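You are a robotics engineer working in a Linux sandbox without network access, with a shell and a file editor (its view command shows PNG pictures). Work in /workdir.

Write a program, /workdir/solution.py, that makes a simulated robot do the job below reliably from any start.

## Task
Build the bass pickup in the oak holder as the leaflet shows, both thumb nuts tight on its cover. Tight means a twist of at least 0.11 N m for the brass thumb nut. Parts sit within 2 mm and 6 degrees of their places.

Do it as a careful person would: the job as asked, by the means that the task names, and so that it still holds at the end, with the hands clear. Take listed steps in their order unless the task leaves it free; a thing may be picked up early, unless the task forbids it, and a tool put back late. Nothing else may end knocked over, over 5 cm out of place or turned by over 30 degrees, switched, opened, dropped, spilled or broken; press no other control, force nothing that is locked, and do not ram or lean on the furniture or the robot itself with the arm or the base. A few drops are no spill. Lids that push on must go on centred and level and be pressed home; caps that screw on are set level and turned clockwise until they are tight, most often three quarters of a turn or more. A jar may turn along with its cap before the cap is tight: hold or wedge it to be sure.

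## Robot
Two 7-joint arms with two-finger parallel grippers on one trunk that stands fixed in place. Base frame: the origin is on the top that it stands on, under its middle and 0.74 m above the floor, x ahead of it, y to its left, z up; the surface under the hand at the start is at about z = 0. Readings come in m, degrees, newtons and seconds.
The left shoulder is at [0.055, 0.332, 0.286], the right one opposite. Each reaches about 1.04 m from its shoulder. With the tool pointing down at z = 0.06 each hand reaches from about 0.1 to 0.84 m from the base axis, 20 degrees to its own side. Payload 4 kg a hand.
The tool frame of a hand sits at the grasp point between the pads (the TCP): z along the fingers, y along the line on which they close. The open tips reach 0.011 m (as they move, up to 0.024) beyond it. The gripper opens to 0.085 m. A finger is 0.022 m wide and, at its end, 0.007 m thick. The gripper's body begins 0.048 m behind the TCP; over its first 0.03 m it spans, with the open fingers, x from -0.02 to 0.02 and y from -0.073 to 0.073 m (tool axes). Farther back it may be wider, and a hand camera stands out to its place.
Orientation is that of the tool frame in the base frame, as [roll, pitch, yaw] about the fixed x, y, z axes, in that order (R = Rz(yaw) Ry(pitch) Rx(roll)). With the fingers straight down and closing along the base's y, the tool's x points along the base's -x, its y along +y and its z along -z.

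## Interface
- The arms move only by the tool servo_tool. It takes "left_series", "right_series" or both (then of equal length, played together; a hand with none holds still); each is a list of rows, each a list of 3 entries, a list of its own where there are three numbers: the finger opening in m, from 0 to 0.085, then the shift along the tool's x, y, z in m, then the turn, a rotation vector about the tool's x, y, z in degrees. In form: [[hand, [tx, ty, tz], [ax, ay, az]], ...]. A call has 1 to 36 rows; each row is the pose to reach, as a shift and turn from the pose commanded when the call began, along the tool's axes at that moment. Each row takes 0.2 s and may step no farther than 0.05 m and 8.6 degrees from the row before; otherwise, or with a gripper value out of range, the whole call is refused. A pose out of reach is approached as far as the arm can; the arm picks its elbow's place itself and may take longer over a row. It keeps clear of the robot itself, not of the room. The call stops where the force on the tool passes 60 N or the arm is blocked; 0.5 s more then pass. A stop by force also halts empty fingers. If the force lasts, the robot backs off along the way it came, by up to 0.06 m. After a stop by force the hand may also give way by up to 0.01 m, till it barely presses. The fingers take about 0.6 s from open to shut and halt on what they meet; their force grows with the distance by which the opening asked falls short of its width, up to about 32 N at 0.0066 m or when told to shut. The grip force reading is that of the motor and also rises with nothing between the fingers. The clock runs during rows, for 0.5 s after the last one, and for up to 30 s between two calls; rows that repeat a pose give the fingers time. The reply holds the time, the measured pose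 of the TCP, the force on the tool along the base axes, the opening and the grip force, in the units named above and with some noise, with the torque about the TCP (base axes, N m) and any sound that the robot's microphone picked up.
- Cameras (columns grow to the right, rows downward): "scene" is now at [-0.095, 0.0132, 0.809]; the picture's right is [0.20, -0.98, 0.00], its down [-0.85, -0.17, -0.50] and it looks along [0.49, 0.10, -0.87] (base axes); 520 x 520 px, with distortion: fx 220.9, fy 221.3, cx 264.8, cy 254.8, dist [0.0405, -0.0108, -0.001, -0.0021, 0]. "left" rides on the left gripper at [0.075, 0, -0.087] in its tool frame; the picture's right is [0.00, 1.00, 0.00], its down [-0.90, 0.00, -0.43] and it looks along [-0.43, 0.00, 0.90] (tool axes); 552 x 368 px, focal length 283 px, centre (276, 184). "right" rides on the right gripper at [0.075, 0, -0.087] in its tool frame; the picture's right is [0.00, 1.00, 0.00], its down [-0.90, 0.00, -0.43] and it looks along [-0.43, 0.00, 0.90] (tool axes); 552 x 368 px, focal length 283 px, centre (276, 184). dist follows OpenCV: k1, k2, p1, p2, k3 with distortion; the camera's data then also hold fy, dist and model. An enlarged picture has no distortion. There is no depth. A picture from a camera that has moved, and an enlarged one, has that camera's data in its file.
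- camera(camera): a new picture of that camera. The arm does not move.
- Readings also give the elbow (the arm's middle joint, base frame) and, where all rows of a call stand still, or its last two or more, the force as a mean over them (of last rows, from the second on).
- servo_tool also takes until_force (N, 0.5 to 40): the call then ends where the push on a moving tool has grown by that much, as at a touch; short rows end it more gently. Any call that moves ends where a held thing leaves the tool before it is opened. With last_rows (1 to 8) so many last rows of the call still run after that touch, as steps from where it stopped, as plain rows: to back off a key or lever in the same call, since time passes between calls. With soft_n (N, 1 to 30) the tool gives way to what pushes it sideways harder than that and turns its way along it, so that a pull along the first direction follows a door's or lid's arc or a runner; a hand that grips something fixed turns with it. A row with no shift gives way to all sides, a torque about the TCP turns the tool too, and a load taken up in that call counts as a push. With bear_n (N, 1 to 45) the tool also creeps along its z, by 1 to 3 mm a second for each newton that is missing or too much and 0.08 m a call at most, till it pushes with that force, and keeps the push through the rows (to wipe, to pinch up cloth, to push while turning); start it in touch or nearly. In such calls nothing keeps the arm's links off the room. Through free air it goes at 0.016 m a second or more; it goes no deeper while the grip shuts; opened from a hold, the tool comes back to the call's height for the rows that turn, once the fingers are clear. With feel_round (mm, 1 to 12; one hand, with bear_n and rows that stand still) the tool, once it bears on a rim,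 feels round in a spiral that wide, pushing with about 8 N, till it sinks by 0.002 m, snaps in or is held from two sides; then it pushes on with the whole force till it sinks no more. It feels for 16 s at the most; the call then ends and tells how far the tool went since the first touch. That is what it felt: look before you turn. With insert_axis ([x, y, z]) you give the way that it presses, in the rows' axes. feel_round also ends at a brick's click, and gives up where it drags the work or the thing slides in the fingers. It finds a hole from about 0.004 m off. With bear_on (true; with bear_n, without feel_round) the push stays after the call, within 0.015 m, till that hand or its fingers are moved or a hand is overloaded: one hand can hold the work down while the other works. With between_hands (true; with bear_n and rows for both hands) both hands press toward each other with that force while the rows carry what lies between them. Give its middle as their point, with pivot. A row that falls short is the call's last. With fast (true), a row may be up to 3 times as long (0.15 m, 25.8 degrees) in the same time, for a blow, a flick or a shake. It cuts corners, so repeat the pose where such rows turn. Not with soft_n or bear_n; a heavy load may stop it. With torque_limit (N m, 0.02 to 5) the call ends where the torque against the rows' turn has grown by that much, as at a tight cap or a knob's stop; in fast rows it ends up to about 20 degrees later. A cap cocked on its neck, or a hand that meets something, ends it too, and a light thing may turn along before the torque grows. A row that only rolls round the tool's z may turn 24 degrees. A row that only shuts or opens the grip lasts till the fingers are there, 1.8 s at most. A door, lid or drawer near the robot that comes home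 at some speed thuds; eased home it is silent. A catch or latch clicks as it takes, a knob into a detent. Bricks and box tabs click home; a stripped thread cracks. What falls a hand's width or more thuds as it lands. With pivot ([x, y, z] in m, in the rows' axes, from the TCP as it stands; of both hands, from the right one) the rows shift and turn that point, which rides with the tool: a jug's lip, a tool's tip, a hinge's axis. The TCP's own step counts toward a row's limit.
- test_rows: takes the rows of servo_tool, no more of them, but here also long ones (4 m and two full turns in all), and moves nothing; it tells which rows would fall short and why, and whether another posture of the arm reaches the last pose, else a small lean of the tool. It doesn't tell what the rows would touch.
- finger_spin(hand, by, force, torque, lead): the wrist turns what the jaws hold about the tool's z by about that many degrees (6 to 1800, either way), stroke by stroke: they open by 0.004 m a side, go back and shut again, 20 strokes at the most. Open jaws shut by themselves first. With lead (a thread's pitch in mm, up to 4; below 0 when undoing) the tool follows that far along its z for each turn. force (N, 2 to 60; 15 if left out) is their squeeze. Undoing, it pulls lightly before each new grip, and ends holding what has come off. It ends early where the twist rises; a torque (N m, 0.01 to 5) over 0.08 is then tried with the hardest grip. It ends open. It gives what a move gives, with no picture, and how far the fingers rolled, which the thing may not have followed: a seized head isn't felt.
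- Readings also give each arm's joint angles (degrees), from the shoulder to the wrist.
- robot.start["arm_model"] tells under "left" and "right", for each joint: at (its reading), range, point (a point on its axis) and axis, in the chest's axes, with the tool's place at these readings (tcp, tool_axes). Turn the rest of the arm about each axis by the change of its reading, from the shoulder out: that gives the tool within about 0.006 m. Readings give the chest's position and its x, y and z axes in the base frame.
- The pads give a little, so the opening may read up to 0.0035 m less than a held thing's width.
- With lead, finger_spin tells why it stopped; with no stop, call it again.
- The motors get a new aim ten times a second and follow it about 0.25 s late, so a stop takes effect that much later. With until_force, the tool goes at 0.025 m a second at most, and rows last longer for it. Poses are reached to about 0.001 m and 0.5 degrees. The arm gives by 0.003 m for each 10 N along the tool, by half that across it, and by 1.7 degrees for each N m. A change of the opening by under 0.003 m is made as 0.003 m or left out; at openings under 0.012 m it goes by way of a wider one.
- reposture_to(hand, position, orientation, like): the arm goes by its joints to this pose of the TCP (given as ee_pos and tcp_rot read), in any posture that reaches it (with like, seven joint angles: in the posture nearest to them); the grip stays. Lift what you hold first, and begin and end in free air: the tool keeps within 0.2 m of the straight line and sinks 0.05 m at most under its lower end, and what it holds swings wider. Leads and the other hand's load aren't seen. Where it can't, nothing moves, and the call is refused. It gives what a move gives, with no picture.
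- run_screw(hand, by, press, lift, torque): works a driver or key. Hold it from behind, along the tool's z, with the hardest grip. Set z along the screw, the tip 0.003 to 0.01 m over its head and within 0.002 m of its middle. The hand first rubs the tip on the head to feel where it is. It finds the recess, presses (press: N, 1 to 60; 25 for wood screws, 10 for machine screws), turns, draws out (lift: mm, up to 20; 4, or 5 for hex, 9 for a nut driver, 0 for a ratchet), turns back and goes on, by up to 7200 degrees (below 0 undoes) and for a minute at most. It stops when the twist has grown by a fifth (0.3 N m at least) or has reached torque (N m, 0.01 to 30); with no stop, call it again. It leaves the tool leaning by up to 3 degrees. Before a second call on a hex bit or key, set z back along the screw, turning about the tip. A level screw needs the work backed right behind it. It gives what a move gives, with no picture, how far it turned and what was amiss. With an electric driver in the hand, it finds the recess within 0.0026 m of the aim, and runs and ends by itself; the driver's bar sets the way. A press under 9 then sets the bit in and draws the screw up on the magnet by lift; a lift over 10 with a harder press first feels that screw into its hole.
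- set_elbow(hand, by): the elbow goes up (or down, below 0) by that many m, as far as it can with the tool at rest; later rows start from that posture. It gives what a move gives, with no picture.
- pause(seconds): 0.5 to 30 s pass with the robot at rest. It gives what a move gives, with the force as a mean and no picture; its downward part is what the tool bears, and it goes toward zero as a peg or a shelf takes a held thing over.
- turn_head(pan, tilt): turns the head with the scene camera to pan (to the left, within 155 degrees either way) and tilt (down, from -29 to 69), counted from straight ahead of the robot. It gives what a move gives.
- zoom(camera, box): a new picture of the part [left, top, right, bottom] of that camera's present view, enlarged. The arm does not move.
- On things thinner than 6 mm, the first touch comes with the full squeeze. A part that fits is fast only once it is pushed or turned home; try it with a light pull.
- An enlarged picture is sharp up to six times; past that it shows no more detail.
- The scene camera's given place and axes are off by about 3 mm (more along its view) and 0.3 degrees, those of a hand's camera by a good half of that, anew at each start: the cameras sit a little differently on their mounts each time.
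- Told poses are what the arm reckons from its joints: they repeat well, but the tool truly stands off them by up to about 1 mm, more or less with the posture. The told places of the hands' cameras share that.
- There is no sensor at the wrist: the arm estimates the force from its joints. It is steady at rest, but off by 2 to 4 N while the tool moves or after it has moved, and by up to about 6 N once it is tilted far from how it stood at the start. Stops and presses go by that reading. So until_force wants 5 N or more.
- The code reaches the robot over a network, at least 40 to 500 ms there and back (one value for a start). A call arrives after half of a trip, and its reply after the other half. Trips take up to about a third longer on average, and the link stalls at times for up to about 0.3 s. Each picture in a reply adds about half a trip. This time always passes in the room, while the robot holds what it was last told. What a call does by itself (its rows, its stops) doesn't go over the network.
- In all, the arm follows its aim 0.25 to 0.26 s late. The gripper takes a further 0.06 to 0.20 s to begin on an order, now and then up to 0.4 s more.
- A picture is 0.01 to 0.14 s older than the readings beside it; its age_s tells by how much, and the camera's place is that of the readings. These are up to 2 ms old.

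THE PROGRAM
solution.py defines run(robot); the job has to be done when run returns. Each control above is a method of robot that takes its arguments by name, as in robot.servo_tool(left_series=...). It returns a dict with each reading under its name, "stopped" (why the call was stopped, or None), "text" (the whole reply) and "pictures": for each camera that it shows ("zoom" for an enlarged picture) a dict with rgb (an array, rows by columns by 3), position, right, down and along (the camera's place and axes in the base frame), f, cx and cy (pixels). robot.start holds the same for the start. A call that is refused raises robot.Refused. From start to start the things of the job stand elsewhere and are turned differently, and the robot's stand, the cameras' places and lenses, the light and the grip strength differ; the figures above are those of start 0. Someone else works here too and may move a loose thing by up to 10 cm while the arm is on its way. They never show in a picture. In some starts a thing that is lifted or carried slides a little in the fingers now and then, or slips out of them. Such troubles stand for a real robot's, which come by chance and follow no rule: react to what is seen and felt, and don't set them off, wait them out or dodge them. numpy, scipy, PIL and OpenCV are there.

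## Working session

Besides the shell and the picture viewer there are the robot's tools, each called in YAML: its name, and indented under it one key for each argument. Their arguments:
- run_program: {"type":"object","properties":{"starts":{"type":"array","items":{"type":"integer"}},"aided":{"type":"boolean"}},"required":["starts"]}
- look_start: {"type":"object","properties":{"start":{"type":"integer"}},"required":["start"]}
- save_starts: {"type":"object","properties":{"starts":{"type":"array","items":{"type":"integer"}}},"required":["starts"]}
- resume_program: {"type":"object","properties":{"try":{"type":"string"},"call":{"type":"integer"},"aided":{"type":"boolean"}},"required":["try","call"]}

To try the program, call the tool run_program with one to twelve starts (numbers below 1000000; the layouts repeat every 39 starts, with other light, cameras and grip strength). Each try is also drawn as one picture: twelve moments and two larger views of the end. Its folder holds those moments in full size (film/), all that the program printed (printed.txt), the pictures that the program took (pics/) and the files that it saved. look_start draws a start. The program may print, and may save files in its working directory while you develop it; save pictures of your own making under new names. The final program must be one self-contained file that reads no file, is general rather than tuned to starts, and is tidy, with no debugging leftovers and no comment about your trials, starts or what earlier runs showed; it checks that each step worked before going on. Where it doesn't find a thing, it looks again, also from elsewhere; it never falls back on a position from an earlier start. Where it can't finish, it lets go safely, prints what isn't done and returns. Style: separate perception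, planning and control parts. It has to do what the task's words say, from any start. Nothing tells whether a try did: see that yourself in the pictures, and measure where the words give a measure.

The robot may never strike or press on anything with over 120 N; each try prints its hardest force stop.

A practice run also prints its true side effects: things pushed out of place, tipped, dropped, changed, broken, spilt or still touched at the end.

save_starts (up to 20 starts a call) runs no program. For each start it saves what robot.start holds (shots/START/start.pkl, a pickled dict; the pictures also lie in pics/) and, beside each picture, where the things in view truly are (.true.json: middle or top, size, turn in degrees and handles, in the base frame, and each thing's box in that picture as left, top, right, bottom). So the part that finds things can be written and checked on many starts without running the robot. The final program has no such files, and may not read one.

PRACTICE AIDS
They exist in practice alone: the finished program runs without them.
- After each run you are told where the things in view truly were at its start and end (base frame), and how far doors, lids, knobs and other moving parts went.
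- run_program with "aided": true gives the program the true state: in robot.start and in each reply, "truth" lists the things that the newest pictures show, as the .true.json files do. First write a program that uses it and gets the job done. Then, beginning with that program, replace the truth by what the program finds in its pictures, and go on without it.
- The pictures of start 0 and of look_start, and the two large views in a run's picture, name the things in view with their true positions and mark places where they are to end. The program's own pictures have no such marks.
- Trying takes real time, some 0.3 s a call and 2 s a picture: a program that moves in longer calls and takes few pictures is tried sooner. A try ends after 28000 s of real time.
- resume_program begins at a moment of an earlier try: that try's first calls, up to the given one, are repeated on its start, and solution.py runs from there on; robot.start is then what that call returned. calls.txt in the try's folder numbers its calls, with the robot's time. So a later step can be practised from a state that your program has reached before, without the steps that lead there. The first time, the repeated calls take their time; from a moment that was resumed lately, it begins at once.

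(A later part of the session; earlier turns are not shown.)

```bash
cd /workdir; cat src/10_geometry.py src/20_drawings.py
```

```text
"""Builds the bass pickup in its oak holder, in the order of the leaflet.

Lengths are millimetres and angles degrees; metres appear only where the robot is spoken to.
Poses are 4 x 4 matrices. The file has these parts:

    geometry and drawings   shapes of the parts, the hand and the bench
    perception              finding things in pictures and measuring their poses
    planning                kinematics, clearance, routes and grasps
    control                 calls to the robot
    the job                 the steps of the leaflet, each with its checks
"""
import contextlib
import itertools
import random
from collections import Counter
from dataclasses import dataclass, replace
from functools import cached_property

import cv2
import numpy as np
from scipy import ndimage
from scipy.spatial.transform import Rotation

# ======================================================================================
# Geometry
# ======================================================================================


def shift(x=0.0, y=0.0, z=0.0):
    pose = np.eye(4)
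    pose[:3, 3] = x, y, z
    return pose


def turn(x=0.0, y=0.0, z=0.0):
    """The pose that is turned by a rotation vector."""
    pose = np.eye(4)
    pose[:3, :3] = cv2.Rodrigues(np.radians([x, y, z]))[0]
    return pose


def twisted(twist):
    """The pose for three shifts and three turns."""
    return shift(*twist[:3]) @ turn(*twist[3:])


def inverse(pose):
    return np.linalg.inv(pose)


def apply(pose, points):
    return np.asarray(points, float) @ pose[:3, :3].T + pose[:3, 3]


def rotation_vector(pose):
    return Rotation.from_matrix(pose[..., :3, :3]).as_rotvec(degrees=True)


def heading(pose):
    """The direction of the pose's x axis, seen from above."""
    return np.degrees(np.arctan2(pose[1, 0], pose[0, 0]))


def levelled(pose):
    """The pose on the bench that has the same place and heading."""
    return shift(*pose[:2, 3]) @ turn(z=heading(pose))


def apart(a, b):
    """The level distance between two poses."""
    return np.hypot(*(a[:2, 3] - b[:2, 3]))


def raised(pose, height, slant=(0, 0)):
    return shift(height * slant[0], height * slant[1], height) @ pose


def angle_between(a, b):
    return norm(rotation_vector(inverse(a) @ b))


def norm(vectors):
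    return np.linalg.norm(vectors, axis=-1)


def unit(vectors):
    return vectors / np.maximum(norm(vectors), 1e-9)[..., None]


def wrap(angle, period=360.0):
    return (angle + period / 2) % period - period / 2


def middles(count):
    """The middles of so many equal parts of the span from 0 to 1."""
    return (np.arange(count) + 0.5) / max(count, 1)


def grid(xs=(0,), ys=(0,), zs=(0,)):
    return np.stack(np.meshgrid(xs, ys, zs, indexing='ij'), -1).reshape(-1, 3).astype(float)


def about(reach, step):
    """Values from -reach to reach, with zero among them."""
    return step * np.arange(-(reach // step), reach // step + 1)


@dataclass
class Solid:
    """A block whose upright edges are rounded; rounded all the way it is a cylinder."""
    pose: np.ndarray
    half: np.ndarray
    radius: float = 0.0

    def moved(self, pose):
        return Solid(pose @ self.pose, self.half, self.radius)

    def corners(self):
        return apply(self.pose, self.half * list(itertools.product((-1, 1), repeat=3)))

    def bends(self):
        """The centres of the four rounded corners, as complex numbers."""
        x, y = self.half[:2] - self.radius
        return np.array([x + 1j * y, -x + 1j * y, -x - 1j * y, x - 1j * y])

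    def placed(self, spots, heights, ways):
        """Edge samples (n, 2, 3), each a point and a direction, for every spot at every height."""
        edges = np.zeros((len(heights), len(spots), 2, 3))
        edges[:, :, 0, 0], edges[:, :, 0, 1], edges[:, :, 0, 2] = spots.real, spots.imag, np.c_[heights]
        edges[:, :, 1] = ways
        edges = edges.reshape(-1, 2, 3) @ self.pose[:3, :3].T
        edges[:, 0] += self.pose[:3, 3]
        return edges

    def rims(self):
        """Samples of the outlines of the top and of the underside."""
        spots, ways, bends = [], [], self.bends()
        for k, (a, b) in enumerate(zip(bends, np.roll(bends, -1))):
            arc = 1j ** (k + middles(round(np.sqrt(3 * self.radius))))
            side = middles(round(abs(b - a) / 3))
            spots += [a + self.radius * arc, a + (b - a) * side + self.radius * 1j ** (k + 1)]
            ways += [1j * arc, np.full(len(side), 1j ** (k + 2))]
        spots, ways = np.concatenate(spots), np.concatenate(ways)
        return self.placed(spots, self.half[2] * np.array([-1, 1]), np.c_[ways.real, ways.imag, 0 * ways.real])

    def uprights(self, eye):
        """Samples of the upright edges, or of the outlines of the rounded corners as seen from the eye."""
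        spots = self.bends()
        if self.radius:
            toward = complex(*((eye - self.pose[:3, 3]) @ self.pose[:3, :2])) - spots
            outward = np.outer((-1j, 1j), toward / abs(toward))
            spots = (spots + self.radius * outward)[np.angle(outward) // (np.pi / 2) % 4 == np.arange(4)]
        return self.placed(spots, self.half[2] * (2 * middles(round(self.half[2] / 1.2)) - 1), (0, 0, 1))


def block(xs, ys, zs, radius=0.0):
    spans = np.array([xs, ys, zs], float)
    return Solid(shift(*spans.mean(1)), np.ptp(spans, axis=1) / 2, radius)


def slab(length, width, zs, radius=0.0):
    return block((-length / 2, length / 2), (-width / 2, width / 2), zs, radius)


def cylinder(x, y, zs, radius):
    return block((x - radius, x + radius), (y - radius, y + radius), zs, radius)


def distances(points, solids):
    """Signed distances from points (..., 3) to each of the solids, as (..., solids)."""
    poses = np.array([s.pose for s in solids], 'f4')
    radius = np.array([s.radius for s in solids], 'f4')
    half = np.array([s.half for s in solids], 'f4')
    points = np.asarray(points, 'f4')
    x, y, z = (abs(points @ poses[:, :3, i].T - (poses[:, :3, i] * poses[:, :3, 3]).sum(1)) - half[:, i]
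               for i in range(3))

    def corner(a, b):
        return np.sqrt(np.maximum(a, 0) ** 2 + np.maximum(b, 0) ** 2) + np.minimum(np.maximum(a, b), 0)

    return corner(corner(x + radius, y + radius) - radius, z)


def between_poses(a, b, share):
    pose = a @ turn(*rotation_vector(inverse(a) @ b) * share)
    pose[:3, 3] = a[:3, 3] + share * (b[:3, 3] - a[:3, 3])
    return pose


# ======================================================================================
# Drawings: the hand, the parts and the bench
# ======================================================================================

WIDE_OPEN = 85.0
CAMERA_MOUNT = shift(75, 0, -87) @ turn(y=-25.5) @ turn(z=90)


def finger_reach(gap):
    """How far the fingertips stand beyond the tool point."""
    return float(np.interp(gap, [0, 15, 25, 40, 55, 70, 85], [24.1, 24.3, 23.8, 22.6, 19.9, 16.1, 10.8]))


def finger_pads(gap, thickness=7.0):
    tip = finger_reach(gap) - 0.3
    return [block((-10.9, 10.9), (side * gap / 2, side * (gap / 2 + thickness)), (tip - 37.2, tip)) for side in (-1, 1)]


def hand_balls(gap):
    """Balls (x, y, z, radius) that wrap the hand, in the tool frame."""
    tip, pad = finger_reach(gap), gap / 2
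    finger = [(x, pad + y, tip, 0) for x in (-11, 11) for y in (0, 7)]
    finger += [(x, pad + 3.5, tip - 3.5, 3.5) for x in (-7, 0, 7)]
    finger += [(x, pad + 7, tip - back, 7) for x in (-5, 5) for back in (12, 22, 32)]
    finger += [(0, y, z, r) for y, z, r in np.linspace((pad + 14, tip - 44, 15), (max(50, pad + 14), -64, 20), 3)]
    body = [(0, y, -69, 21) for y in (-25, 0, 25)] + [(0, 0, z, 40) for z in (-105, -140, -180)]
    body += [(80, 0, -98, 27), (48, 0, -105, 20), (-35, 0, -99, 24)] + [(57, y, -151, 21) for y in (-29, 0, 29)]
    return np.vstack([finger, np.multiply(finger, [1, -1, 1, 1]), body])


class Shape:
    """A rigid body made of solids and holes; x runs along it and z up from its underside.
    Its crispness tells how well its edges stand out in a picture."""

    def __init__(self, name, solids, holes=(), crispness=1.0):
        self.name, self.solids, self.holes, self.crispness = name, list(solids), list(holes), crispness
        corners = np.vstack([solid.corners() for solid in self.solids])
        self.length, self.width, self.height = np.ptp(corners, axis=0)
        self.round = abs(self.length - self.width) < 0.1
        rims = np.vstack([solid.rims() for solid in self.solids])
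        self.rims = rims[self.creased(rims)]
        self.mouths = [hole.rims() for hole in self.holes]

    def creased(self, edges):
        """Which edges are neither buried nor flush with a face."""
        first = unit(np.cross(edges[:, 1], [0.02, 0.01, 1]))
        angles = np.radians(np.arange(22.5, 360, 45))[:, None, None]
        ring = edges[:, 0] + 0.4 * (np.cos(angles) * first + np.sin(angles) * np.cross(edges[:, 1], first))
        return (distances(ring, self.solids).min(-1) < 0).sum(0) % 4 > 0

    def edges(self, eye):
        """Points and directions (n, 2, 3) of the rims, outlines and holes; the last do not show from the side."""
        mouths = self.mouths if abs(unit(eye - [0, 0, self.height / 2])[2]) > 0.35 else []
        return np.vstack([self.rims] + mouths + [solid.uprights(eye) for solid in self.solids])


@dataclass(eq=False)
class Thing:
    shape: Shape
    pose: np.ndarray
    support: float = 1.0  # the share of its edges that was found in the picture

    @property
    def solids(self):
        return [solid.moved(self.pose) for solid in self.shape.solids]

    @property
    def middle(self):
        return apply(self.pose, [0, 0, self.shape.height / 2])

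    @property
    def bottom(self):
        return self.outline()[:, 2].min()

    @property
    def top(self):
        return self.outline()[:, 2].max()

    @property
    def lean(self):
        """The angle between its z axis and the vertical."""
        return np.degrees(np.arccos(min(1, abs(self.pose[2, 2]))))

    @property
    def askew(self):
        """Whether it rests neither on its underside nor on its side."""
        return 3 < self.lean < 87

    @property
    def upside_down(self):
        return self.pose[2, 2] < -0.4

    @property
    def on_studs(self):
        """Whether it is the base plate, face down and propped up by its own studs."""
        return self.shape is PLATE and self.upside_down

    @property
    def on_edge(self):
        """Whether it is a long thing that has rolled onto its side."""
        return abs(self.pose[2, 1]) > abs(self.pose[2, 2]) and not self.shape.round

    @property
    def breadth(self):
        """Its size from side to side, as it lies or as it is held."""
        return self.shape.height if self.on_edge else self.shape.width

    def moved(self, pose):
        return Thing(self.shape, pose @ self.pose, self.support)

    def corners(self, margin=0.0):
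        """The corners of the box round it, grown by a margin."""
        half = np.array([self.shape.length, self.shape.width, self.shape.height]) / 2
        return Solid(self.pose @ shift(z=half[2]), half + margin).corners()

    def outline(self):
        """Points along its rims."""
        return apply(self.pose, self.shape.rims[:, 0])

    def tipped(self, x=0.0, y=0.0, z=0.0):
        """Its pose after a turn about its middle."""
        return shift(*self.middle) @ turn(x, y, z) @ shift(*-self.middle) @ self.pose


def solids_of(things):
    return [solid for thing in things for solid in thing.solids]


def joined(things, frame):
    """One thing, with the given frame, made of several."""
    moves = [(thing.shape, inverse(frame) @ thing.pose) for thing in things]
    solids = [solid.moved(move) for shape, move in moves for solid in shape.solids]
    holes = [hole.moved(move) for shape, move in moves for hole in shape.holes]
    return Thing(Shape('assembly', solids, holes, 0.7), frame)


SIDES = (-1, 1)
ROW, PIN, STUD = 12.0, 46.0, 64.0  # places of the coils' rows, their pins and the studs, from the middle
POLE_PLACES = (-36.0, -18.0, 0.0, 18.0, 36.0)

SCREWS = [cylinder(end * 100.5, 0, (3, 5.5), 5) for end in SIDES]
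HOLDER = Shape('holder', [slab(178.4, 75, (0, 16)), slab(221, 23, (0, 3))] + SCREWS
               + [block((end * 74.7, end * 89.2), (-37.5, 37.5), (16, 20.8)) for end in SIDES]
               + [block((end * 52.6, end * 74.2), (side * 27, side * 37.5), (16, 20.8))
                  for end in SIDES for side in SIDES], crispness=0.6)
PLATE = Shape('base plate', [slab(147.6, 52, (0, 5)), slab(81, 7, (5, 7.2))]
              + [block((-40.5, 40.5), (side * 20.6, side * 22.7), (5, 7.2)) for side in SIDES]
              + [cylinder(end * PIN, side * ROW, (5, 23.5), 1.75) for end in SIDES for side in SIDES]
              + [cylinder(end * STUD, 0, (5, 37.5), 1.9) for end in SIDES])
MAGNET = Shape('magnet', [slab(86.8, 15, (0, 6.5))], crispness=0.8)
COIL = Shape('coil', [slab(102, 23, (0, 2.25), 6.5), slab(99.4, 20.6, (2.25, 11.75), 5.5),
                      slab(102, 23, (11.75, 14), 6.5)],
             [cylinder(x, 0, (0, 14), 4.85) for x in POLE_PLACES]
             + [cylinder(end * PIN, 0, (0, 14), 2.1) for end in SIDES], crispness=0.9)
POLE = Shape('pole', [cylinder(0, 0, (1, 18), 4.7), cylinder(0, 0, (0, 19), 3.9)], crispness=0.6)
COVER = Shape('cover', [slab(107.7, 52.3, (0, 24), 3.2), slab(144.5, 17.8, (0, 24), 8.5)],
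              [cylinder(x, side * ROW, (22, 24), 5.35) for x in POLE_PLACES for side in SIDES]
              + [cylinder(end * STUD, 0, (0, 24), 2.25) for end in SIDES] + [slab(104, 48.6, (0, 22), 1.5)])
NUT = Shape('thumb nut', [cylinder(0, 0, (3, 12), 7.75), cylinder(0, 0, (0, 4), 6.3)], [cylinder(0, 0, (0, 12), 2.25)])
KIT = {PLATE: 1, COVER: 1, COIL: 2, MAGNET: 2, NUT: 2, POLE: 10}

POLE_BLOCK = Shape('pole block', [slab(152, 68, (0, 11))],
                   [cylinder(30 * k, side * 17, (0, 11), 5) for k in range(-2, 3) for side in SIDES])
LEAFLET_LEAN = shift(z=5.6) @ turn(x=-59)
LEAFLET = Shape('leaflet', [block((-210, 210), (-300, 0), (-1, 0)).moved(LEAFLET_LEAN)])
LEAFLET_STAND = block((-213, 213), (-304, 8), (-150, 3)).moved(LEAFLET_LEAN)

# The work place round the holder, x away from the robot and y to its left.
FAR = 3000.0
POLE_BLOCK_PLACE = shift(-75, 215) @ turn(z=90)
LEAFLET_PLACE = shift(186, 0) @ turn(z=90)
WORK_AREA = block((-385, 350), (-385, 362), (-FAR, FAR))
WALLS = [block((-FAR, FAR), (362, FAR), (-FAR, FAR)), block((380, FAR), (-FAR, FAR), (-FAR, FAR))]
NEXT_PLACE = [block((-125, 400), (-FAR, -386), (0, 32)), block((-118, -12), (-FAR, -403), (0, 120)),
              block((-200, 400), (-FAR, -530), (0, 215)), block((160, 400), (-FAR, -420), (0, 295))]

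# What stands round the robot, in its base frame.
POST_FOOT = [cylinder(0, 0, (0, 85), 52), block((0, 75), (-28, 28), (85, 108))]
POST_STEM = slab(60, 56, (0, 420)).moved(shift(z=60) @ turn(y=-18))
HEAD_POST = POST_FOOT + [block((-220, 22), (-28, 28), (0, 700)), block((-220, 0), (-70, 70), (700, 900))]
ARM_FEET = [cylinder(55, side * 332, (0, 300), 52) for side in SIDES]
ROOM = [block((-FAR, FAR), (-FAR, FAR), (1200, FAR)), block((-FAR, -650), (-FAR, FAR), (-FAR, FAR))]


def layer(top):
    return slab(2 * FAR, 2 * FAR, (-FAR, top))


@dataclass(eq=False)
class Seat:
    """A place in the pickup, given in the frame of the part that forms it."""
    name: str
    shape: Shape
    host: 'Seat'
    place: np.ndarray
    entry: float  # the height above its place at which the part first needs to be in line
    drop: float  # the height from which it may be let go
    slack: float  # how far short of home it may seem to be when it comes to a stop
    pose: np.ndarray = None  # where the part was seen to sit, in the holder's frame


def leaflet_steps():
    """The seats in the order of the leaflet, after the holder's own. The holder's y points to the robot."""
    holder = Seat('holder', HOLDER, None, np.eye(4), 0, 0, 0, np.eye(4))
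    plate = Seat('base plate', PLATE, holder, shift(z=16), 4.8, 0.5, 2.6)
    rows = {'far': -ROW, 'near': ROW}
    magnets = [Seat(f'{row} magnet', MAGNET, plate, shift(0, y, 5), 20, 1.0, 1.8) for row, y in rows.items()]
    coils = {row: Seat(f'{row} coil', COIL, plate, shift(0, y, 11.5), 12.5, 8.0, 3.0) for row, y in rows.items()}
    poles = [Seat(f'{row} pole {k + 1}', POLE, coil, shift(x), 14, 9.0, 1.5)
             for row, coil in coils.items() for k, x in enumerate(POLE_PLACES)]
    cover = Seat('cover', COVER, plate, shift(z=5), 33, 2.0, 2.5)
    nuts = [Seat(f'{end} thumb nut', NUT, plate, shift(x, 0, 29), 9, 4.5, 5.0)
            for end, x in (('right', -STUD), ('left', STUD))]
    return [holder, plate, *magnets, *coils.values(), *poles, cover, *nuts]
```

```bash
cd /workdir; cat src/30_perception.py
```

```text
# ======================================================================================
# Perception: pictures, and the fitting of drawings to their edges
# ======================================================================================

SIGHT_STEPS = np.r_[0.8, 1.6, 2.8, 4.5:46:4.5, 56, 75]  # distances from an edge at which its line of sight is tested
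WINDOW, TEXEL = 15.0, 0.75  # half the width and the grain of the window in which a pole's shading is judged


def camera_pose(picture):
    pose = shift(*np.multiply(picture['position'], 1000))
    pose[:3, :3] = Rotation.from_matrix(np.c_[picture['right'], picture['down'], picture['along']]).as_matrix()
    return pose


def blurred(image, sigma):
    return cv2.GaussianBlur(image.astype('f4'), (0, 0), sigma)


def sample(image, uv):
    """The image at pixel places (rows, columns, 2); zero outside it."""
    return cv2.remap(image, (uv - 0.5).astype('f4'), None, cv2.INTER_LINEAR)


class View:
    """A picture without distortion, its camera, its edges and the mask of what may be used of it."""

    def __init__(self, picture, pose):
        self.pose, self.eye = pose, pose[:3, 3]
        self.focal, self.centre = picture['f'], np.array([picture['cx'], picture['cy']])
        self.rgb = picture['rgb']
        light = blurred((self.rgb.astype('f4') / 255) ** 2.2, 1.0)  # in linear light, blur does not shift an edge
        smooth = np.dstack([light.mean(2), 1.8 * (light[..., 0] - light[..., 2])])
        dx, dy = cv2.Sobel(smooth, -1, 1, 0), cv2.Sobel(smooth, -1, 0, 1)
        # Edges as vectors at twice their angle, so that it does not matter which side is the darker one.
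        self.tensor = blurred(np.dstack([(dx * dx - dy * dy).sum(2), 2 * (dx * dy).sum(2)]), 0.7)
        energy, glow = norm(self.tensor), blurred(smooth[..., 0] + 0.01, 3) ** 1.4
        self.grain = 5 * glow * np.percentile(energy / glow, 40) + 1e-9
        crest = np.maximum(energy - blurred(energy, 3), 0)  # leaves out the soft edges of shadows
        self.field = unit(self.tensor) * (crest / (energy + self.grain))[..., None]
        self.usable = np.pad(np.ones(np.subtract(self.rgb.shape[:2], 6), 'u1'), 3)

    @cached_property
    def tints(self):
        """Brightness, warmth and redness of each pixel, as logarithms of their ratios to the bench's."""
        red, green, blue = cv2.split(np.log(blurred(self.rgb, 1.2) + 10))
        tints = np.dstack([green, red - blue, red - green])
        grey = tints[::3, ::3][(abs(red - blue - 0.07) + (green < np.median(green) - 0.5))[::3, ::3] < 0.2]
        return tints - np.median(grey, 0) if len(grey) else tints

    def project(self, points):
        local = (points - self.eye) @ self.pose[:3, :3]
        return self.centre + self.focal * local[..., :2] / np.maximum(local[..., 2:], 1)

    def rays(self, uv):
        return unit(np.insert((uv - self.centre) / self.focal, 2, 1, axis=-1) @ self.pose[:3, :3].T)

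    def on_level(self, uv, z):
        """Where the rays through these pixels reach a height."""
        rays = self.rays(uv)
        return self.eye + rays * (z - self.eye[2]) / np.minimum(rays[..., 2:], -0.05)

    def scale(self, point):
        """Pixels to the millimetre near a point."""
        return self.focal / max((point - self.eye) @ self.pose[:3, 2], 30)

    def bench_scale(self):
        return self.scale(self.on_level(np.array(self.usable.shape[::-1]) / 2, 10))

    def shows(self, points):
        return sample(self.usable, self.project(points)[None])[0] > 0 if len(points) else np.zeros(0, bool)

    def mask_balls(self, centres, radii):
        rows, columns = self.usable.shape
        rays = self.rays(np.stack(np.meshgrid(np.arange(2, columns, 4), np.arange(2, rows, 4)), -1))
        tangents = ((centres - self.eye) ** 2).sum(1) - radii ** 2
        outside = tangents > 400
        free = (rays @ (centres[outside] - self.eye).T < np.sqrt(tangents[outside])).all(-1)
        self.usable &= cv2.resize(free.astype('u1'), (columns, rows))

    def beside(self, solids):
        """The mask of the pixels that these solids leave free."""
        free = np.ones_like(self.usable)
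        for solid in solids:
            outline = cv2.convexHull(self.project(solid.corners()).clip(-2e4, 2e4).astype('i4'))
            cv2.fillConvexPoly(free, outline, 0)
            cv2.polylines(free, [outline], True, 0, 5)
        return free

    def mask_edges(self, thing, blockers=()):
        """Leaves out the edges that this thing accounts for, but not those of others that lie across it."""
        edges = self.edges(thing.shape, thing.pose, blockers)
        if len(edges):
            reach = 1 + 0.5 * self.scale(thing.middle)
            edges = edges[self.crossings(*self.trace(thing.pose, edges), reach)[1].max(1) > 0.5]
        ends = self.project(apply(thing.pose, edges[:, :1] + np.array([[-1.7], [1.7]]) * edges[:, 1:]))
        cv2.polylines(self.usable, list(ends.astype('i4')), False, 0, int(3 + self.scale(thing.middle)))

    def edges(self, shape, pose, blockers=()):
        """The edge samples of a shape, in its own frame, that are neither hidden nor seen end on."""
        back = inverse(pose)
        eye = apply(back, self.eye)
        edges = shape.edges(eye)
        sight = unit(eye - edges[:, 0])
        path = edges[:, 0] + SIGHT_STEPS[:, None, None] * sight
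        clear = distances(path, shape.solids + [solid.moved(back) for solid in blockers]).min((0, 2)) > -0.15
        return edges[clear & (abs((sight * edges[:, 1]).sum(1)) < 0.95)]

    def trace(self, pose, edges):
        """Pixels of edge samples, their normals in the picture, and these at twice the angle."""
        uv = self.project(apply(pose, edges[:, 0]))
        x, y = unit(self.project(apply(pose, edges[:, 0] + 0.1 * edges[:, 1])) - uv).T
        return uv, np.c_[y, -x], np.c_[y * y - x * x, -2 * x * y]

    def crossings(self, uv, normals, doubled, reach):
        """Offsets and strengths of the picture's edges that run alongside the samples."""
        steps = about(reach + 1.5, 0.75)
        places = uv[:, None] + steps[:, None] * normals[:, None]
        tensor = sample(self.tensor, places)
        along = np.maximum((tensor * doubled[:, None]).sum(-1), 0)
        before, at, after = (np.sqrt(along[:, k:len(steps) - 2 + k]) for k in range(3))
        offsets = steps[1:-1] + 0.375 * (before - after) / np.minimum(before - 2 * at + after, -1e-9)
        peak = (at > before) & (at >= after) & (sample(self.usable, places[:, 1:-1]) > 0)
        strengths = along / (norm(tensor) + sample(self.grain, uv[:, None]) + 1e-9)
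        return np.where(peak, offsets, 0), peak * strengths[:, 1:-1]


def scan(view, shape, poses, shifts, step, blockers=()):
    """Tries each pose at each shift, a step apart, and gives the one that best suits the picture's edges."""
    blur = max(0.7, 0.45 * step * view.scale(poses[0][:3, 3]))
    span = view.project(Thing(shape, poses[0]).middle + shifts)
    margin = 0.7 * (shape.length + shape.height) * view.scale(poses[0][:3, 3]) + 3 * blur
    (left, top), (right, bottom) = np.clip([span.min(0) - margin, span.max(0) + margin], 0, None).astype(int)
    window = np.s_[top:bottom, left:right]
    if not view.usable[window].any():
        return poses[len(poses) // 2]
    field = blurred(view.field[window] * view.usable[window][..., None], blur)
    scores = np.zeros((len(poses), len(shifts)))
    for score, pose in zip(scores, poses):
        edges = view.edges(shape, pose, blockers)
        edges = edges[(middles(min(len(edges), 90)) * len(edges)).astype(int)]
        if len(edges):
            doubled = view.trace(pose, edges)[2]
            places = view.project(apply(pose, edges[:, 0]) + shifts[:, None]) - (left, top)
            weights = (((1 + doubled @ doubled.T) / 2) ** 4).sum(1) ** -0.6  # edges in a rare direction count more
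            score[:] = np.einsum('ijk,jk,j->i', sample(field, places), doubled, weights) / weights.sum()
    which, where = np.unravel_index(scores.argmax(), scores.shape)
    return shift(*shifts[where]) @ poses[which]


def all_round(matches, doubled):
    """The mean match of some edges, marked down if those that run in one direction match badly."""
    angles = np.radians(np.arange(0, 360, 45))
    alike = ((1 + doubled @ [np.cos(angles), np.sin(angles)]) / 2) ** 4
    worst = ((matches @ alike + 0.5 * matches.mean()) / (alike.sum(0) + 0.5)).min()
    return np.sqrt(worst * matches.mean())


def fit(view, shape, pose, spread, reach, blockers=(), least=0.6):
    """The thing moved onto the picture's edges that lie within reach. The spread tells how far it may be
    off, as shifts along and turns about its own axes; its support suffers if under the least share of it shows."""
    scale = view.scale(pose[:3, 3])
    fine, noise = max(0.7, 0.2 * scale), max(1.0, 0.3 * scale)
    prior = np.diag(1 / np.maximum(spread, 1e-3) ** 2)
    twist, unhidden = np.zeros(6), view.edges(shape, pose, blockers)
    for wide in np.geomspace(max(reach * scale, 3 * fine), 3 * fine, 3):
        now = pose @ twisted(twist)
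        edges = unhidden[view.shows(apply(now, unhidden[:, 0]))]
        if len(edges) < 12:
            return Thing(shape, pose, 0.0)
        uv, normals, doubled = view.trace(now, edges)
        offsets, strengths = view.crossings(uv, normals, doubled, wide)
        slopes = np.transpose([((view.project(apply(pose @ twisted(twist + nudge), edges[:, 0])) - uv) * normals).sum(1)
                               for nudge in 0.1 * np.eye(6)]) / 0.1
        step = np.zeros(6)
        for width in np.geomspace(wide / 2, max(wide / 5, fine), 5):
            match = strengths * np.exp(-0.5 * ((offsets - (slopes @ step)[:, None]) / width) ** 2)
            weights = match / (match.sum(1, keepdims=True) + 0.3) / noise ** 2
            step = np.linalg.solve(slopes.T * weights.sum(1) @ slopes + prior,
                                   slopes.T @ (weights * offsets).sum(1) - prior @ twist)
        twist += step
    shown = min(1, len(edges) / (least * len(unhidden)))
    crispness = shape.crispness * (0.8 if Thing(shape, pose).on_edge else 1)  # on its edge, its ends hardly show
    return Thing(shape, pose @ twisted(twist), shown * all_round(match.max(1), doubled) / crispness)


def shadings(axis, blur):
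    """Patterns of brightness in a window round a pole, whose axis has its z along the line of sight: the window's
    weights, orthonormal patterns of the surroundings and of the pole, and bands along the thirds of its side."""
    axis = axis * (1 if axis[2] < 0 else -1)
    spots = (about(WINDOW, TEXEL) + 1j * about(WINDOW, TEXEL)[:, None]) * np.exp(-1j * np.arctan2(axis[1], axis[0]))
    along, across = spots.real, spots.imag
    radius, half = POLE.width / 2, (POLE.height / 2 - 0.3) * np.hypot(*axis[:2])
    bulge = -axis[2] * np.sqrt(np.maximum(radius ** 2 - across ** 2, 0))
    body = np.clip(0.5 + np.array([radius - abs(across), half + bulge - abs(along)]) / TEXEL, 0, 1).prod(0)
    end = body * np.clip(0.5 + (along - half + bulge) / TEXEL, 0, 1)
    stripes = [np.maximum(0, 1 - abs(across - middle) / 1.2) for middle in np.linspace(-6.6, 6.6, 12)]
    ground = [shade * slope for shade in (1, blurred(body, 3.5 / TEXEL)) for slope in (1 + 0 * along, along, across)]
    own = [(body - end) * pattern for pattern in stripes[2:-2] + [along]] + [end, end * along]
    patterns = np.dstack(ground + [blurred(np.dstack(stripes[2:-2] + own), blur / TEXEL)])
    roots = np.sqrt(np.clip(3 - ndimage.distance_transform_edt(body < 0.5) * TEXEL / 2, 0, 1)).reshape(-1, 1)
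    basis = roots * np.linalg.qr(roots * patterns.reshape(len(roots), -1))[0]
    thirds = [abs(along - axis[2] * 0.8 * radius - k * 0.55 * half) < 0.2 * half + 0.8 for k in (-1, 0, 1)]
    bands = np.transpose([(third * stripe).ravel() for third in thirds for stripe in stripes])
    return [part.astype('f4') for part in (roots[:, 0] ** 2, *np.hsplit(basis, [-len(own)]), bands / bands.sum(0))]


def gleam(view, pole, reach, turns):
    """Measures a pole on its side, whose outline is faint, by its shading: a light ridge from end to end.
    Its support is the share of the contrast round it that this explains."""
    ray = unit(pole.middle - view.eye)
    right = unit(np.cross(view.pose[:3, 1], ray))
    frame = np.array([right, np.cross(ray, right), ray])
    steps, size = about(WINDOW + reach, TEXEL), len(about(WINDOW, TEXEL))
    patch = sample(view.tints[..., 0], view.project(pole.middle + np.dstack(np.meshgrid(steps, steps)) @ frame[:2]))
    windows = np.lib.stride_tricks.sliding_window_view((patch - np.median(patch)).clip(-0.45, 0.8), (size, size))
    count, windows = len(windows), windows.reshape(-1, size * size)
    squares, blur, supports = windows ** 2 + 0.025 ** 2, max(0.65, 1.4 / view.scale(pole.middle)), []
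    for angle in turns:
        weights, ground, own, bands = shadings(frame @ pole.tipped(z=angle)[:3, 2], blur)
        left, middle, right = np.split((windows @ bands).reshape(-1, 3, 12), [3, 9], 2)
        ridge = (middle.max(2) - np.maximum(left.min(2), right.min(2))).min(1)
        contrast = norm(windows @ own) + 1e-6
        share = contrast ** 2 / (squares @ weights - norm(windows @ ground) ** 2)
        supports.append(share * np.clip(0.4 * ridge * np.sqrt(weights.sum()) / contrast, 0, 1))
    which, row, column = np.unravel_index(np.argmax(supports), (len(turns), count, count))
    middle = pole.middle + TEXEL * (np.array([column, row]) - count // 2) @ frame[:2]
    pose = shift(*view.on_level(view.project(middle), pole.middle[2]) - pole.middle) @ pole.tipped(z=turns[which])
    return Thing(POLE, pose, np.max(supports) * view.shows(middle[None])[0])
```

```bash
cd /workdir; cat src/31_finding.py
```

```text
# ======================================================================================
# Perception: finding things, and keeping track of the bench
# ======================================================================================

# Least and greatest brightness, warmth (red over blue) and redness (red over green), against the bench.
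TINTS = {HOLDER: [((-1.2, 0.35, 0.14), (0.3, 0.9, 0.36))],
         PLATE: [((-1.7, 0.25, 0.2), (0.3, 1.2, 0.8))],
         COVER: [((-3.0, -0.2, -0.1), (-0.3, 0.1, 0.08))],
         COIL: [((-0.6, 0.1, -0.02), (0.9, 0.42, 0.14)), ((-0.9, 0.8, 0.36), (0.6, 1.3, 0.65))],  # bobbin and wire
         MAGNET: [((-1.5, -0.3, -0.1), (0.1, -0.03, 0.04))],
         NUT: [((-1.2, 0.72, 0.08), (0.8, 1.8, 0.33)),
               ((0.1, 0.45, 0.0), (1.5, 0.9, 0.12)), ((-1.6, 1.3, 0.2), (0.0, 2.0, 0.46))],  # its gleam and its shade
         POLE: [((-0.75, -0.25, -0.12), (2.5, 0.25, 0.12))]}
SURE = 0.42  # the support from which a thing counts as seen
PLAIN = 0.6  # the support from which no other explanation is sought


def resting(shape, rotation):
    """The pose of a shape that is turned so and then set on the ground, with its middle over the origin."""
    thing = Thing(shape, rotation)
    return shift(*-thing.middle[:2], -thing.bottom) @ rotation


def attitudes(shape):
    """The ways in which a thing rests on a level surface, the usual one first. The plate may lean on its studs."""
    turns = {HOLDER: [], PLATE: [(129, 0)], MAGNET: [(90, 0)], COIL: [(90, 0)], POLE: [(0, 90)],
             COVER: [(90, 0), (0, 180)], NUT: [(0, 90), (0, 180)]}
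    return [resting(shape, turn(*angles)) for angles in [(0, 0)] + turns[shape]]


def tinted(view, shape):
    return np.max([cv2.inRange(view.tints, *bounds) for bounds in TINTS[shape]], 0) // 255


def coloured(view, shape, points):
    """Whether the picture has the shape's colour at half of these points."""
    return sample(tinted(view, shape).astype('f4'), view.project(points)[None]).mean() >= 0.5


def top_spots(thing):
    """Points on the top of a thing."""
    shape = thing.shape
    return apply(thing.pose, grid(SIDES, SIDES, [1]) * [0.22 * shape.length, 0.22 * shape.width, shape.height])


def best_seen(things):
    return max(things, key=lambda thing: thing.support)


def settle(view, thing, reach, turning=0.0, blockers=()):
    """Measures a thing whose place is known to within a reach and a turn."""
    seen = [gleam(view, thing, reach, about(turning, 3))] if thing.shape is POLE and thing.lean > 45 else []
    if not seen or thing.bottom > 1:
        step = max(0.8, reach / 8)
        poses = [thing.tipped(z=angle) for angle in about(turning, np.degrees(3 * step / max(thing.shape.length, 20)))]
        pose = scan(view, thing.shape, poses, grid(about(reach, step), about(reach, step)), step, blockers)
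        upright = abs(pose[2, :3]) > 0.7
        spread = np.r_[np.where(upright, 0.2, 5), 5 * upright]
        seen.append(fit(view, thing.shape, pose, spread.clip(2) if thing.askew else spread, 1.5 * step, blockers))
    return best_seen(seen)


def unsettle(view, thing):
    """Measures a thing that may lean on others, starting from a level pose that looks roughly alike."""
    across = thing.pose[:3, 2 if thing.on_edge else 1]
    along = np.cross(across, (0, 0, 1))
    pitches, rolls = (about(36, 12), about(36, 12)) if thing.shape.round else (about(30, 6), about(30, 15))
    poses = [thing.tipped(*pitch * across + roll * along) for pitch in pitches for roll in rolls]
    pose = scan(view, thing.shape, poses, grid(about(6, 1.5), about(6, 1.5)), 1.5)
    depth = 1.5 if thing.shape.round else 6
    for reach in (3, 1.5):
        thing = fit(view, thing.shape, pose, [depth, depth, depth, 8, 6, 4], reach)
        pose = thing.pose
    return thing


def floors(things):
    """The solids on which a part can come to rest: the bench top and the things that are not round."""
    return solids_of(thing for thing in things if not thing.shape.round) + [layer(0)]


def levels(view, pixel, rise, others):
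    """The heights of the surfaces on which a thing whose middle shows near this pixel could rest."""
    solids = [solid for solid in floors(others) if min(solid.half[:2]) > 3]
    tops = np.array([solid.corners()[:, 2].max() for solid in solids])
    places = np.array([view.on_level(pixel, top + rise) for top in tops])
    borne = distances(places - [0, 0, rise], solids).diagonal() < 3
    tops = np.sort(tops[borne & (distances(places, solids).min(-1) > -3)])
    return tops[np.diff(tops, append=FAR) > 2]


def laid(view, shape, attitude, level, pixels):
    """The shape in an attitude and at a level, moved and turned to where it best suits a patch of pixels."""
    start = Thing(shape, attitude)
    step = np.clip(shape.length / 25, 1.0, 4.0)
    spin = 6 if not shape.round else 12 if start.lean else 180
    angles = range(0, 360 if shape in (PLATE, COVER, NUT) and start.lean else 180, spin)
    places = view.on_level(pixels, level + start.middle[2])
    places = np.unique((places / step).round(), axis=0) * step * [1, 1, 0]
    poses = [shift(*places.mean(0)[:2], level) @ turn(z=angle) @ attitude for angle in angles]
    rough = [gleam(view, Thing(shape, poses[0]), 9, angles)] if shape is POLE and start.lean else []
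    if not rough or level > 1:
        rough.append(Thing(shape, scan(view, shape, poses, places - places.mean(0), step)))
    seen = [settle(view, thing, step * (1.5 if shape.round else 2), spin % 180 / 2) for thing in rough]
    return best_seen(seen)


def separation(thing, others):
    """The least distance between a thing and others; it is below zero where they cut into each other."""
    if not others:
        return FAR
    shape, solids = thing.shape, solids_of(others)
    core = min(shape.width, shape.height) / 2 if shape.round else 0
    least = min(distances(thing.outline(), solids).min(), distances(thing.middle, solids).min() - core)
    if shape is COVER:  # it is hollow
        return least
    return min(least, distances(np.vstack([other.outline() for other in others]), thing.solids).min())


def possible(thing, others):
    """Whether a thing rests on something, and cuts into nothing that is as large, and so as sure, as itself."""
    larger = [other for other in others if other.shape.length >= thing.shape.length]
    if thing.shape.round and not thing.askew:
        borne = distances([*thing.middle[:2], thing.bottom - 1], floors(others)).min() < 1.5
    else:
        borne = thing.bottom < (3 if thing.shape.round else 10) or separation(thing, others) < 4
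    return borne and min(separation(thing, larger), thing.bottom) > (-6 if thing.askew else -3)


def credit(view, thing, others):
    """The support of a thing, less for an unlikely way of resting; none for a wrong colour or an impossible place."""
    shape = thing.shape
    if shape.round:
        spots = [thing.middle + 0.3 * shape.width * grid(SIDES, SIDES, SIDES)]
        spots += [top_spots(thing)] if thing.lean < 3 else []
        if not all(coloured(view, shape, points) for points in spots):
            return 0.0
    if not possible(thing, others):
        return 0.0
    overturned = thing.lean > 3 or thing.upside_down
    propped = thing.askew and not thing.on_studs or thing.bottom > 2
    return thing.support - 0.06 * overturned - propped * (0.05 if separation(thing, others) < 3 else 0.3)


def explain(view, shape, pixels, others, thorough):
    """The most credible thing of a shape at a patch of pixels, and its credit."""
    def best(things):
        credits = [(thing, credit(view, thing, others)) for thing in things]
        return max(credits, key=lambda pair: pair[1], default=(None, 0))

    def at_rest(ways):
        return [laid(view, shape, attitude, level, pixels) for attitude in ways
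                for level in levels(view, pixels.mean(0), Thing(shape, attitude).middle[2], others)]

    plain = at_rest(attitudes(shape)) if shape.round else [laid(view, shape, np.eye(4), 0, pixels)]
    if not thorough or best(plain)[1] > PLAIN:
        return best(plain)
    if shape.round:
        starts = [thing for thing in plain if thing.bottom > 10 and thing.support > 0.28]
        starts = sorted(starts, key=lambda thing: -thing.support)[:3]
    else:
        plain += at_rest(attitudes(shape)[1:])
        starts = [laid(view, shape, np.eye(4), level, pixels) for level in (8, 20, 32, 44)] + plain[1:]
    return best(plain + [unsettle(view, thing) for thing in starts])


def patches(view, shape, free):
    """Patches of pixels that have the colour and roughly the size of the shape, the plainest first."""
    scale = view.bench_scale()
    alike = tinted(view, shape) * view.usable
    for _ in range(KIT.get(shape, 1) + 8):
        likeness = blurred(alike * free, 0.22 * min(shape.width, 30) * scale)
        if likeness.max() < 0.5:
            return
        labels, _ = ndimage.label(likeness > 0.3)
        patch = labels == labels.flat[likeness.argmax()]
        before = free.sum()
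        if 0.25 < patch.sum() / scale ** 2 / (shape.length * shape.width) < 15:
            yield np.argwhere(patch)[:, ::-1] + 0.5
        if free.sum() == before:
            alike[patch] = 0


def blobs(view, shape, free):
    """Discs of pixels round small spots that are lighter or darker than all round them, the plainest first.
    A steel part mirrors the bench; it shows only by its top, its gleam or its shadow."""
    scale = view.bench_scale()
    smooth = blurred(view.tints[..., 0], 3.2 * scale)
    xx, yy, xy = (cv2.Sobel(smooth, -1, *orders) for orders in ((2, 0), (0, 2), (1, 1)))
    marked = (abs(xx + yy) - np.hypot(xx - yy, 2 * xy)) * (3.2 * scale) ** 2 / 8
    peaks = (marked == ndimage.maximum_filter(marked, int(10 * scale))) & (marked > 0.008) & (tinted(view, shape) > 0)
    unexplained = blurred(norm(view.field) * view.usable, 4 * scale)
    disc = grid(about(9 * scale, 0.7 * scale), about(9 * scale, 0.7 * scale))[:, :2]
    disc = disc[norm(disc) < 9 * scale]
    for row, column in sorted(np.argwhere(peaks & (unexplained > 0.02)), key=lambda at: -marked[at[0], at[1]])[:60]:
        if free[row, column]:
            yield disc + (column + 0.5, row + 0.5)


def counterpart(view, thing, others):
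    """The one of some others, if any, that is the same thing: it has the same place, or shows at the same spot."""
    def distance(other):
        aside = norm(view.project(other.middle) - view.project(thing.middle)) / view.scale(thing.middle)
        return min(norm(other.middle - thing.middle), 1.5 * aside)

    near = [other for other in others if distance(other) < max(8.5, 0.6 * thing.shape.width)]
    return min(near, key=distance, default=None)


def find(view, shape, within, known=(), thorough=False):
    """Things of one shape besides the known ones: likely parts of the picture are tried against its edges.
    A thorough search also allows for things that lean on others."""
    free = view.beside(solids_of(thing for thing in known if thing.shape is shape))
    found = []
    for pixels in (blobs if shape is POLE else patches)(view, shape, free):
        if within(view.on_level(pixels, shape.height / 2)).mean() > 0.5:
            thing, worth = explain(view, shape, pixels, [*known, *found], thorough)
            if worth > SURE and within(thing.middle[None])[0] and not counterpart(view, thing, found):
                found.append(thing)
                view.mask_edges(thing)
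                free &= view.beside(thing.solids)
    return found


def locate(view, thing):
    """Moves a fixed thing from its place in the drawing to where it shows; tells whether it does."""
    seen = settle(view, thing, thing.shape.length / 6, 6)
    if seen.support > 0.25:
        thing.pose, thing.support = seen.pose, seen.support
    return seen.support > 0.25


def locate_camera(view, gap):
    """The true place of a hand's camera in the tool frame, from a view of its fingers in that frame."""
    pads = Shape('rubber', finger_pads(gap, 1.5))
    pose = scan(view, pads, [np.eye(4)], grid(about(6, 0.75), about(6, 0.75), about(7.5, 0.75)), 0.75)
    starts = [shift(*nudge) @ pose for nudge in grid(about(1, 1), about(1, 1), about(1, 1))]
    seen = best_seen(fit(view, pads, start, [3, 3, 3, 0.03, 0.03, 0.1], 0.8) for start in starts)
    return inverse(seen.pose) @ view.pose, seen.support


def measure_held(view, tool, held):
    """The held thing in the tool frame, measured afresh; it may have slid or tipped between the pads."""
    spread = [3, 0.5, 0.7, 0.4, 2, 0.4]
    seen = fit(view, held.shape, tool @ held.pose, spread, 1.5)
    if seen.support < SURE:
        poses = [held.moved(tool).tipped(*angle * tool[:3, 1]) for angle in about(32, 4)]
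        slides = grid(about(9, 0.75), zs=about(4, 2)) @ tool[:3, :3].T
        slid = fit(view, held.shape, scan(view, held.shape, poses, slides, 0.75), [3, 0.5, 2, 0.4, 3, 0.4], 1.5)
        seen = slid if slid.support > seen.support + 0.08 else seen
    return seen.moved(inverse(tool))


class Bench:
    """What is known of the work place, of the loose parts and of the pickup so far."""

    def __init__(self, holder):
        self.anchor = levelled(holder.pose) @ turn(z=180 * (heading(holder.pose) < 0))  # it is screwed down here
        self.frame = self.anchor  # where it seems to be from the hand's present place
        self.seats = leaflet_steps()
        self.pole_block = Thing(POLE_BLOCK, self.axes @ POLE_BLOCK_PLACE)
        self.leaflet = Thing(LEAFLET, self.axes @ LEAFLET_PLACE)
        self.loose = []
        self.failures = []  # the places at which a part could not be taken
        self.cells = apply(self.axes, grid(np.arange(-320, 300, 20), np.arange(-360, 360, 20), [8]))
        self.doubt = self.within(self.cells) * 1.0  # how likely each cell is to hold a part that is not known

    @property
    def axes(self):
        """The frame of the work place: at the holder, x away from the robot and y to its left."""
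        return self.anchor @ turn(z=-90)

    @property
    def built(self):
        return [Thing(seat.shape, self.frame @ seat.pose) for seat in self.seats if seat.pose is not None]

    @property
    def things(self):
        return self.built + [self.pole_block] + self.loose

    @property
    def fixtures(self):
        """The tall things that the arms must keep away from."""
        around = [solid.moved(self.axes) for solid in WALLS + NEXT_PLACE]
        return around + [LEAFLET_STAND.moved(self.leaflet.pose)] + HEAD_POST + ROOM

    @property
    def strays(self):
        """The loose parts that lie on or over the holder."""
        over = block((-86, 86), (-34, 34), (15, FAR)).moved(self.frame)
        return [thing for thing in self.loose
                if distances(thing.outline(), [over]).min() < 0 and self.troubles(thing) < 6]

    def troubles(self, thing):
        return sum(norm(place - thing.middle) < 12 for place in self.failures)

    def target(self, seat):
        return self.frame @ seat.host.pose @ seat.place

    def within(self, points):
        """Which points lie over the part of the bench where parts can be."""
        points = points * [1, 1, 0] + [0, 0, 3]
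        inside = (distances(points, [WORK_AREA.moved(self.axes)])[:, 0] < 0) & (points[:, 0] > -40)
        return inside & (distances(points, self.fixtures).min(1) > -8) & (distances(points, ARM_FEET).min(1) > 2)

    def follow(self):
        """Anchors the holder where it was last measured, and moves all that the head saw along with it."""
        move = shift(*(self.frame - self.anchor)[:2, 3])
        self.anchor = levelled(self.frame)
        self.cells = apply(move, self.cells)
        for thing in [self.pole_block, self.leaflet] + self.loose:
            thing.pose = move @ thing.pose

    def suspect(self, point):
        """A part has gone from here."""
        self.doubt += 3 * self.within(self.cells) * np.exp(-norm((self.cells - point)[:, :2]) / 70)

    def forget(self, thing):
        """A part could not be taken; it has to be found afresh."""
        self.failures.append(thing.middle)
        if thing in self.loose:
            self.loose.remove(thing)

    def likeliest(self):
        """The place at which a look is most likely to turn up a part that is not known."""
        nearness = np.exp(-(norm(self.cells[:, None] - self.cells) / 80) ** 2)
        best = (nearness @ self.doubt).argmax()
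        self.doubt *= 1 - 0.7 * nearness[best]
        return self.cells[best]

    def observe(self, view):
        """Brings the loose parts up to date with a view."""
        view.usable &= view.beside([LEAFLET_STAND.moved(self.leaflet.pose), POST_STEM] + POST_FOOT)
        self.doubt[view.shows(self.cells)] *= 0.15
        expected = [thing for thing in self.loose if view.shows(thing.corners(3)).all()]
        pickup = joined(self.built, self.frame)
        known, blockers = self.built + [self.pole_block], solids_of(self.strays)
        for thing in (pickup, self.pole_block):
            seen = settle(view, thing, 5, 0, blockers) if view.shows(thing.outline()).any() else thing
            view.mask_edges(seen if seen.support > 0.15 else thing, blockers)
        view.usable &= view.beside([screw.moved(self.frame) for screw in SCREWS])
        for shape, count in KIT.items():
            if sum(thing.shape is shape for thing in known) < count:
                known += self.observe_shape(view, shape, known, expected)

    def observe_shape(self, view, shape, known, expected):
        """Updates the loose parts of one shape, and gives them."""
        before = [thing for thing in self.loose if thing.shape is shape]
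        elsewhere = [thing for thing in before if thing not in expected]
        thorough = len(elsewhere) + sum(thing.shape is shape for thing in known) < KIT[shape]
        later = [thing for thing in self.loose if thing not in known and thing.shape is not shape]
        again = {thing: settle(view, thing, 6, 4 if not shape.round else 15 if thing.lean > 45 else 0)
                 for thing in before if view.shows(thing.outline()).any()}
        fresh, confirmed = find(view, shape, self.within, known + later, thorough), []
        for thing in sorted(before, key=lambda thing: thing.bottom):
            seen, rival = again.get(thing), counterpart(view, thing, fresh)
            if rival:
                fresh.remove(rival)
                alike = rival.pose[:3, 2] @ thing.pose[:3, 2] >= 0.7
                if not seen or rival.support > seen.support + (-0.05 if alike else 0.12):
                    seen = rival
            if seen and seen is not rival:
                view.mask_edges(seen if seen.support > 0.15 else thing)
            if (seen and seen.support > (0.8 * SURE if thing in expected else thing.support)
                    and possible(seen, known) and not counterpart(view, seen, confirmed)):
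                thing.pose, thing.support = seen.pose, seen.support
                confirmed.append(thing)
            elif thing in expected or not possible(thing, known):
                self.loose.remove(thing)
                self.suspect(thing.middle)
        self.loose += fresh
        return [thing for thing in self.loose if thing.shape is shape]

    def register(self, view, blockers=(), reach=4.0):
        """Measures the pickup from where the hand is now, which takes up the arm's own error there."""
        pickup = joined(self.built, self.frame).shape
        rough = settle(view, Thing(pickup, self.anchor), reach, reach / 5, blockers)
        seen = fit(view, pickup, rough.pose, [2, 2, 1, 0.05, 0.05, 0.5], 1.0, blockers, least=0.15)
        if seen.support > 0.3:
            self.frame = seen.pose
        return seen.support > 0.3

    def remeasure(self, view, seat):
        """Measures where a seated part lies within its play."""
        others = solids_of(Thing(other.shape, self.frame @ other.pose)
                           for other in self.seats if other.pose is not None and other is not seat)
        seen = fit(view, seat.shape, self.target(seat), [0.3, 0.3, 0, 0, 0, 0.2], 1.0, others, least=0.3)
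        if seen.support > 0.25:
            seat.pose = inverse(self.frame) @ seen.pose

    def inspect(self, view, seat):
        """The part at a seat, measured with freedom to sit high or askew, and whether it shows where it should."""
        shape, expected, blockers = seat.shape, Thing(seat.shape, self.target(seat)), solids_of(self.built)
        for thing in self.built if shape.round else ():
            view.mask_edges(thing, expected.solids)
        pose = scan(view, shape, [expected.pose], grid(zs=np.arange(-4, seat.entry + 2, 0.5)), 1.0, blockers)
        if shape.round:
            seen = fit(view, shape, pose, [0.3, 0.3, 3, 0.5, 0.5, 0], 1.0, blockers, least=0.4)
            seen.support *= coloured(view, shape, top_spots(seen))
            return seen, seen.support > 0.3 and -3 < seen.middle[2] - expected.middle[2] < 1.6
        seen = fit(view, shape, pose, [1.5, 1.5, 1, 1, 2, 1.5], 2.0, blockers, least=0.4)
        home = fit(view, shape, expected.pose, [0.4, 0.4, 0.3, 0.2, 0.2, 0.3], 0.8, blockers, least=0.4)
        seen = home if home.support > 0.92 * seen.support else seen
        seen.support *= shape is PLATE or not coloured(view, PLATE, top_spots(seen))
        errors = (view.project(seen.corners()) - view.project(expected.corners())) / view.scale(expected.middle)
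        upward = unit(view.project(expected.middle + [0, 0, 1]) - view.project(expected.middle))
        return seen, seen.support > 0.3 and abs(errors @ upward).max() < 1.6 and norm(errors).max() < 3

    def accept(self, view, seat):
        seat.pose = seat.host.pose @ seat.place
        self.remeasure(view, seat)
```

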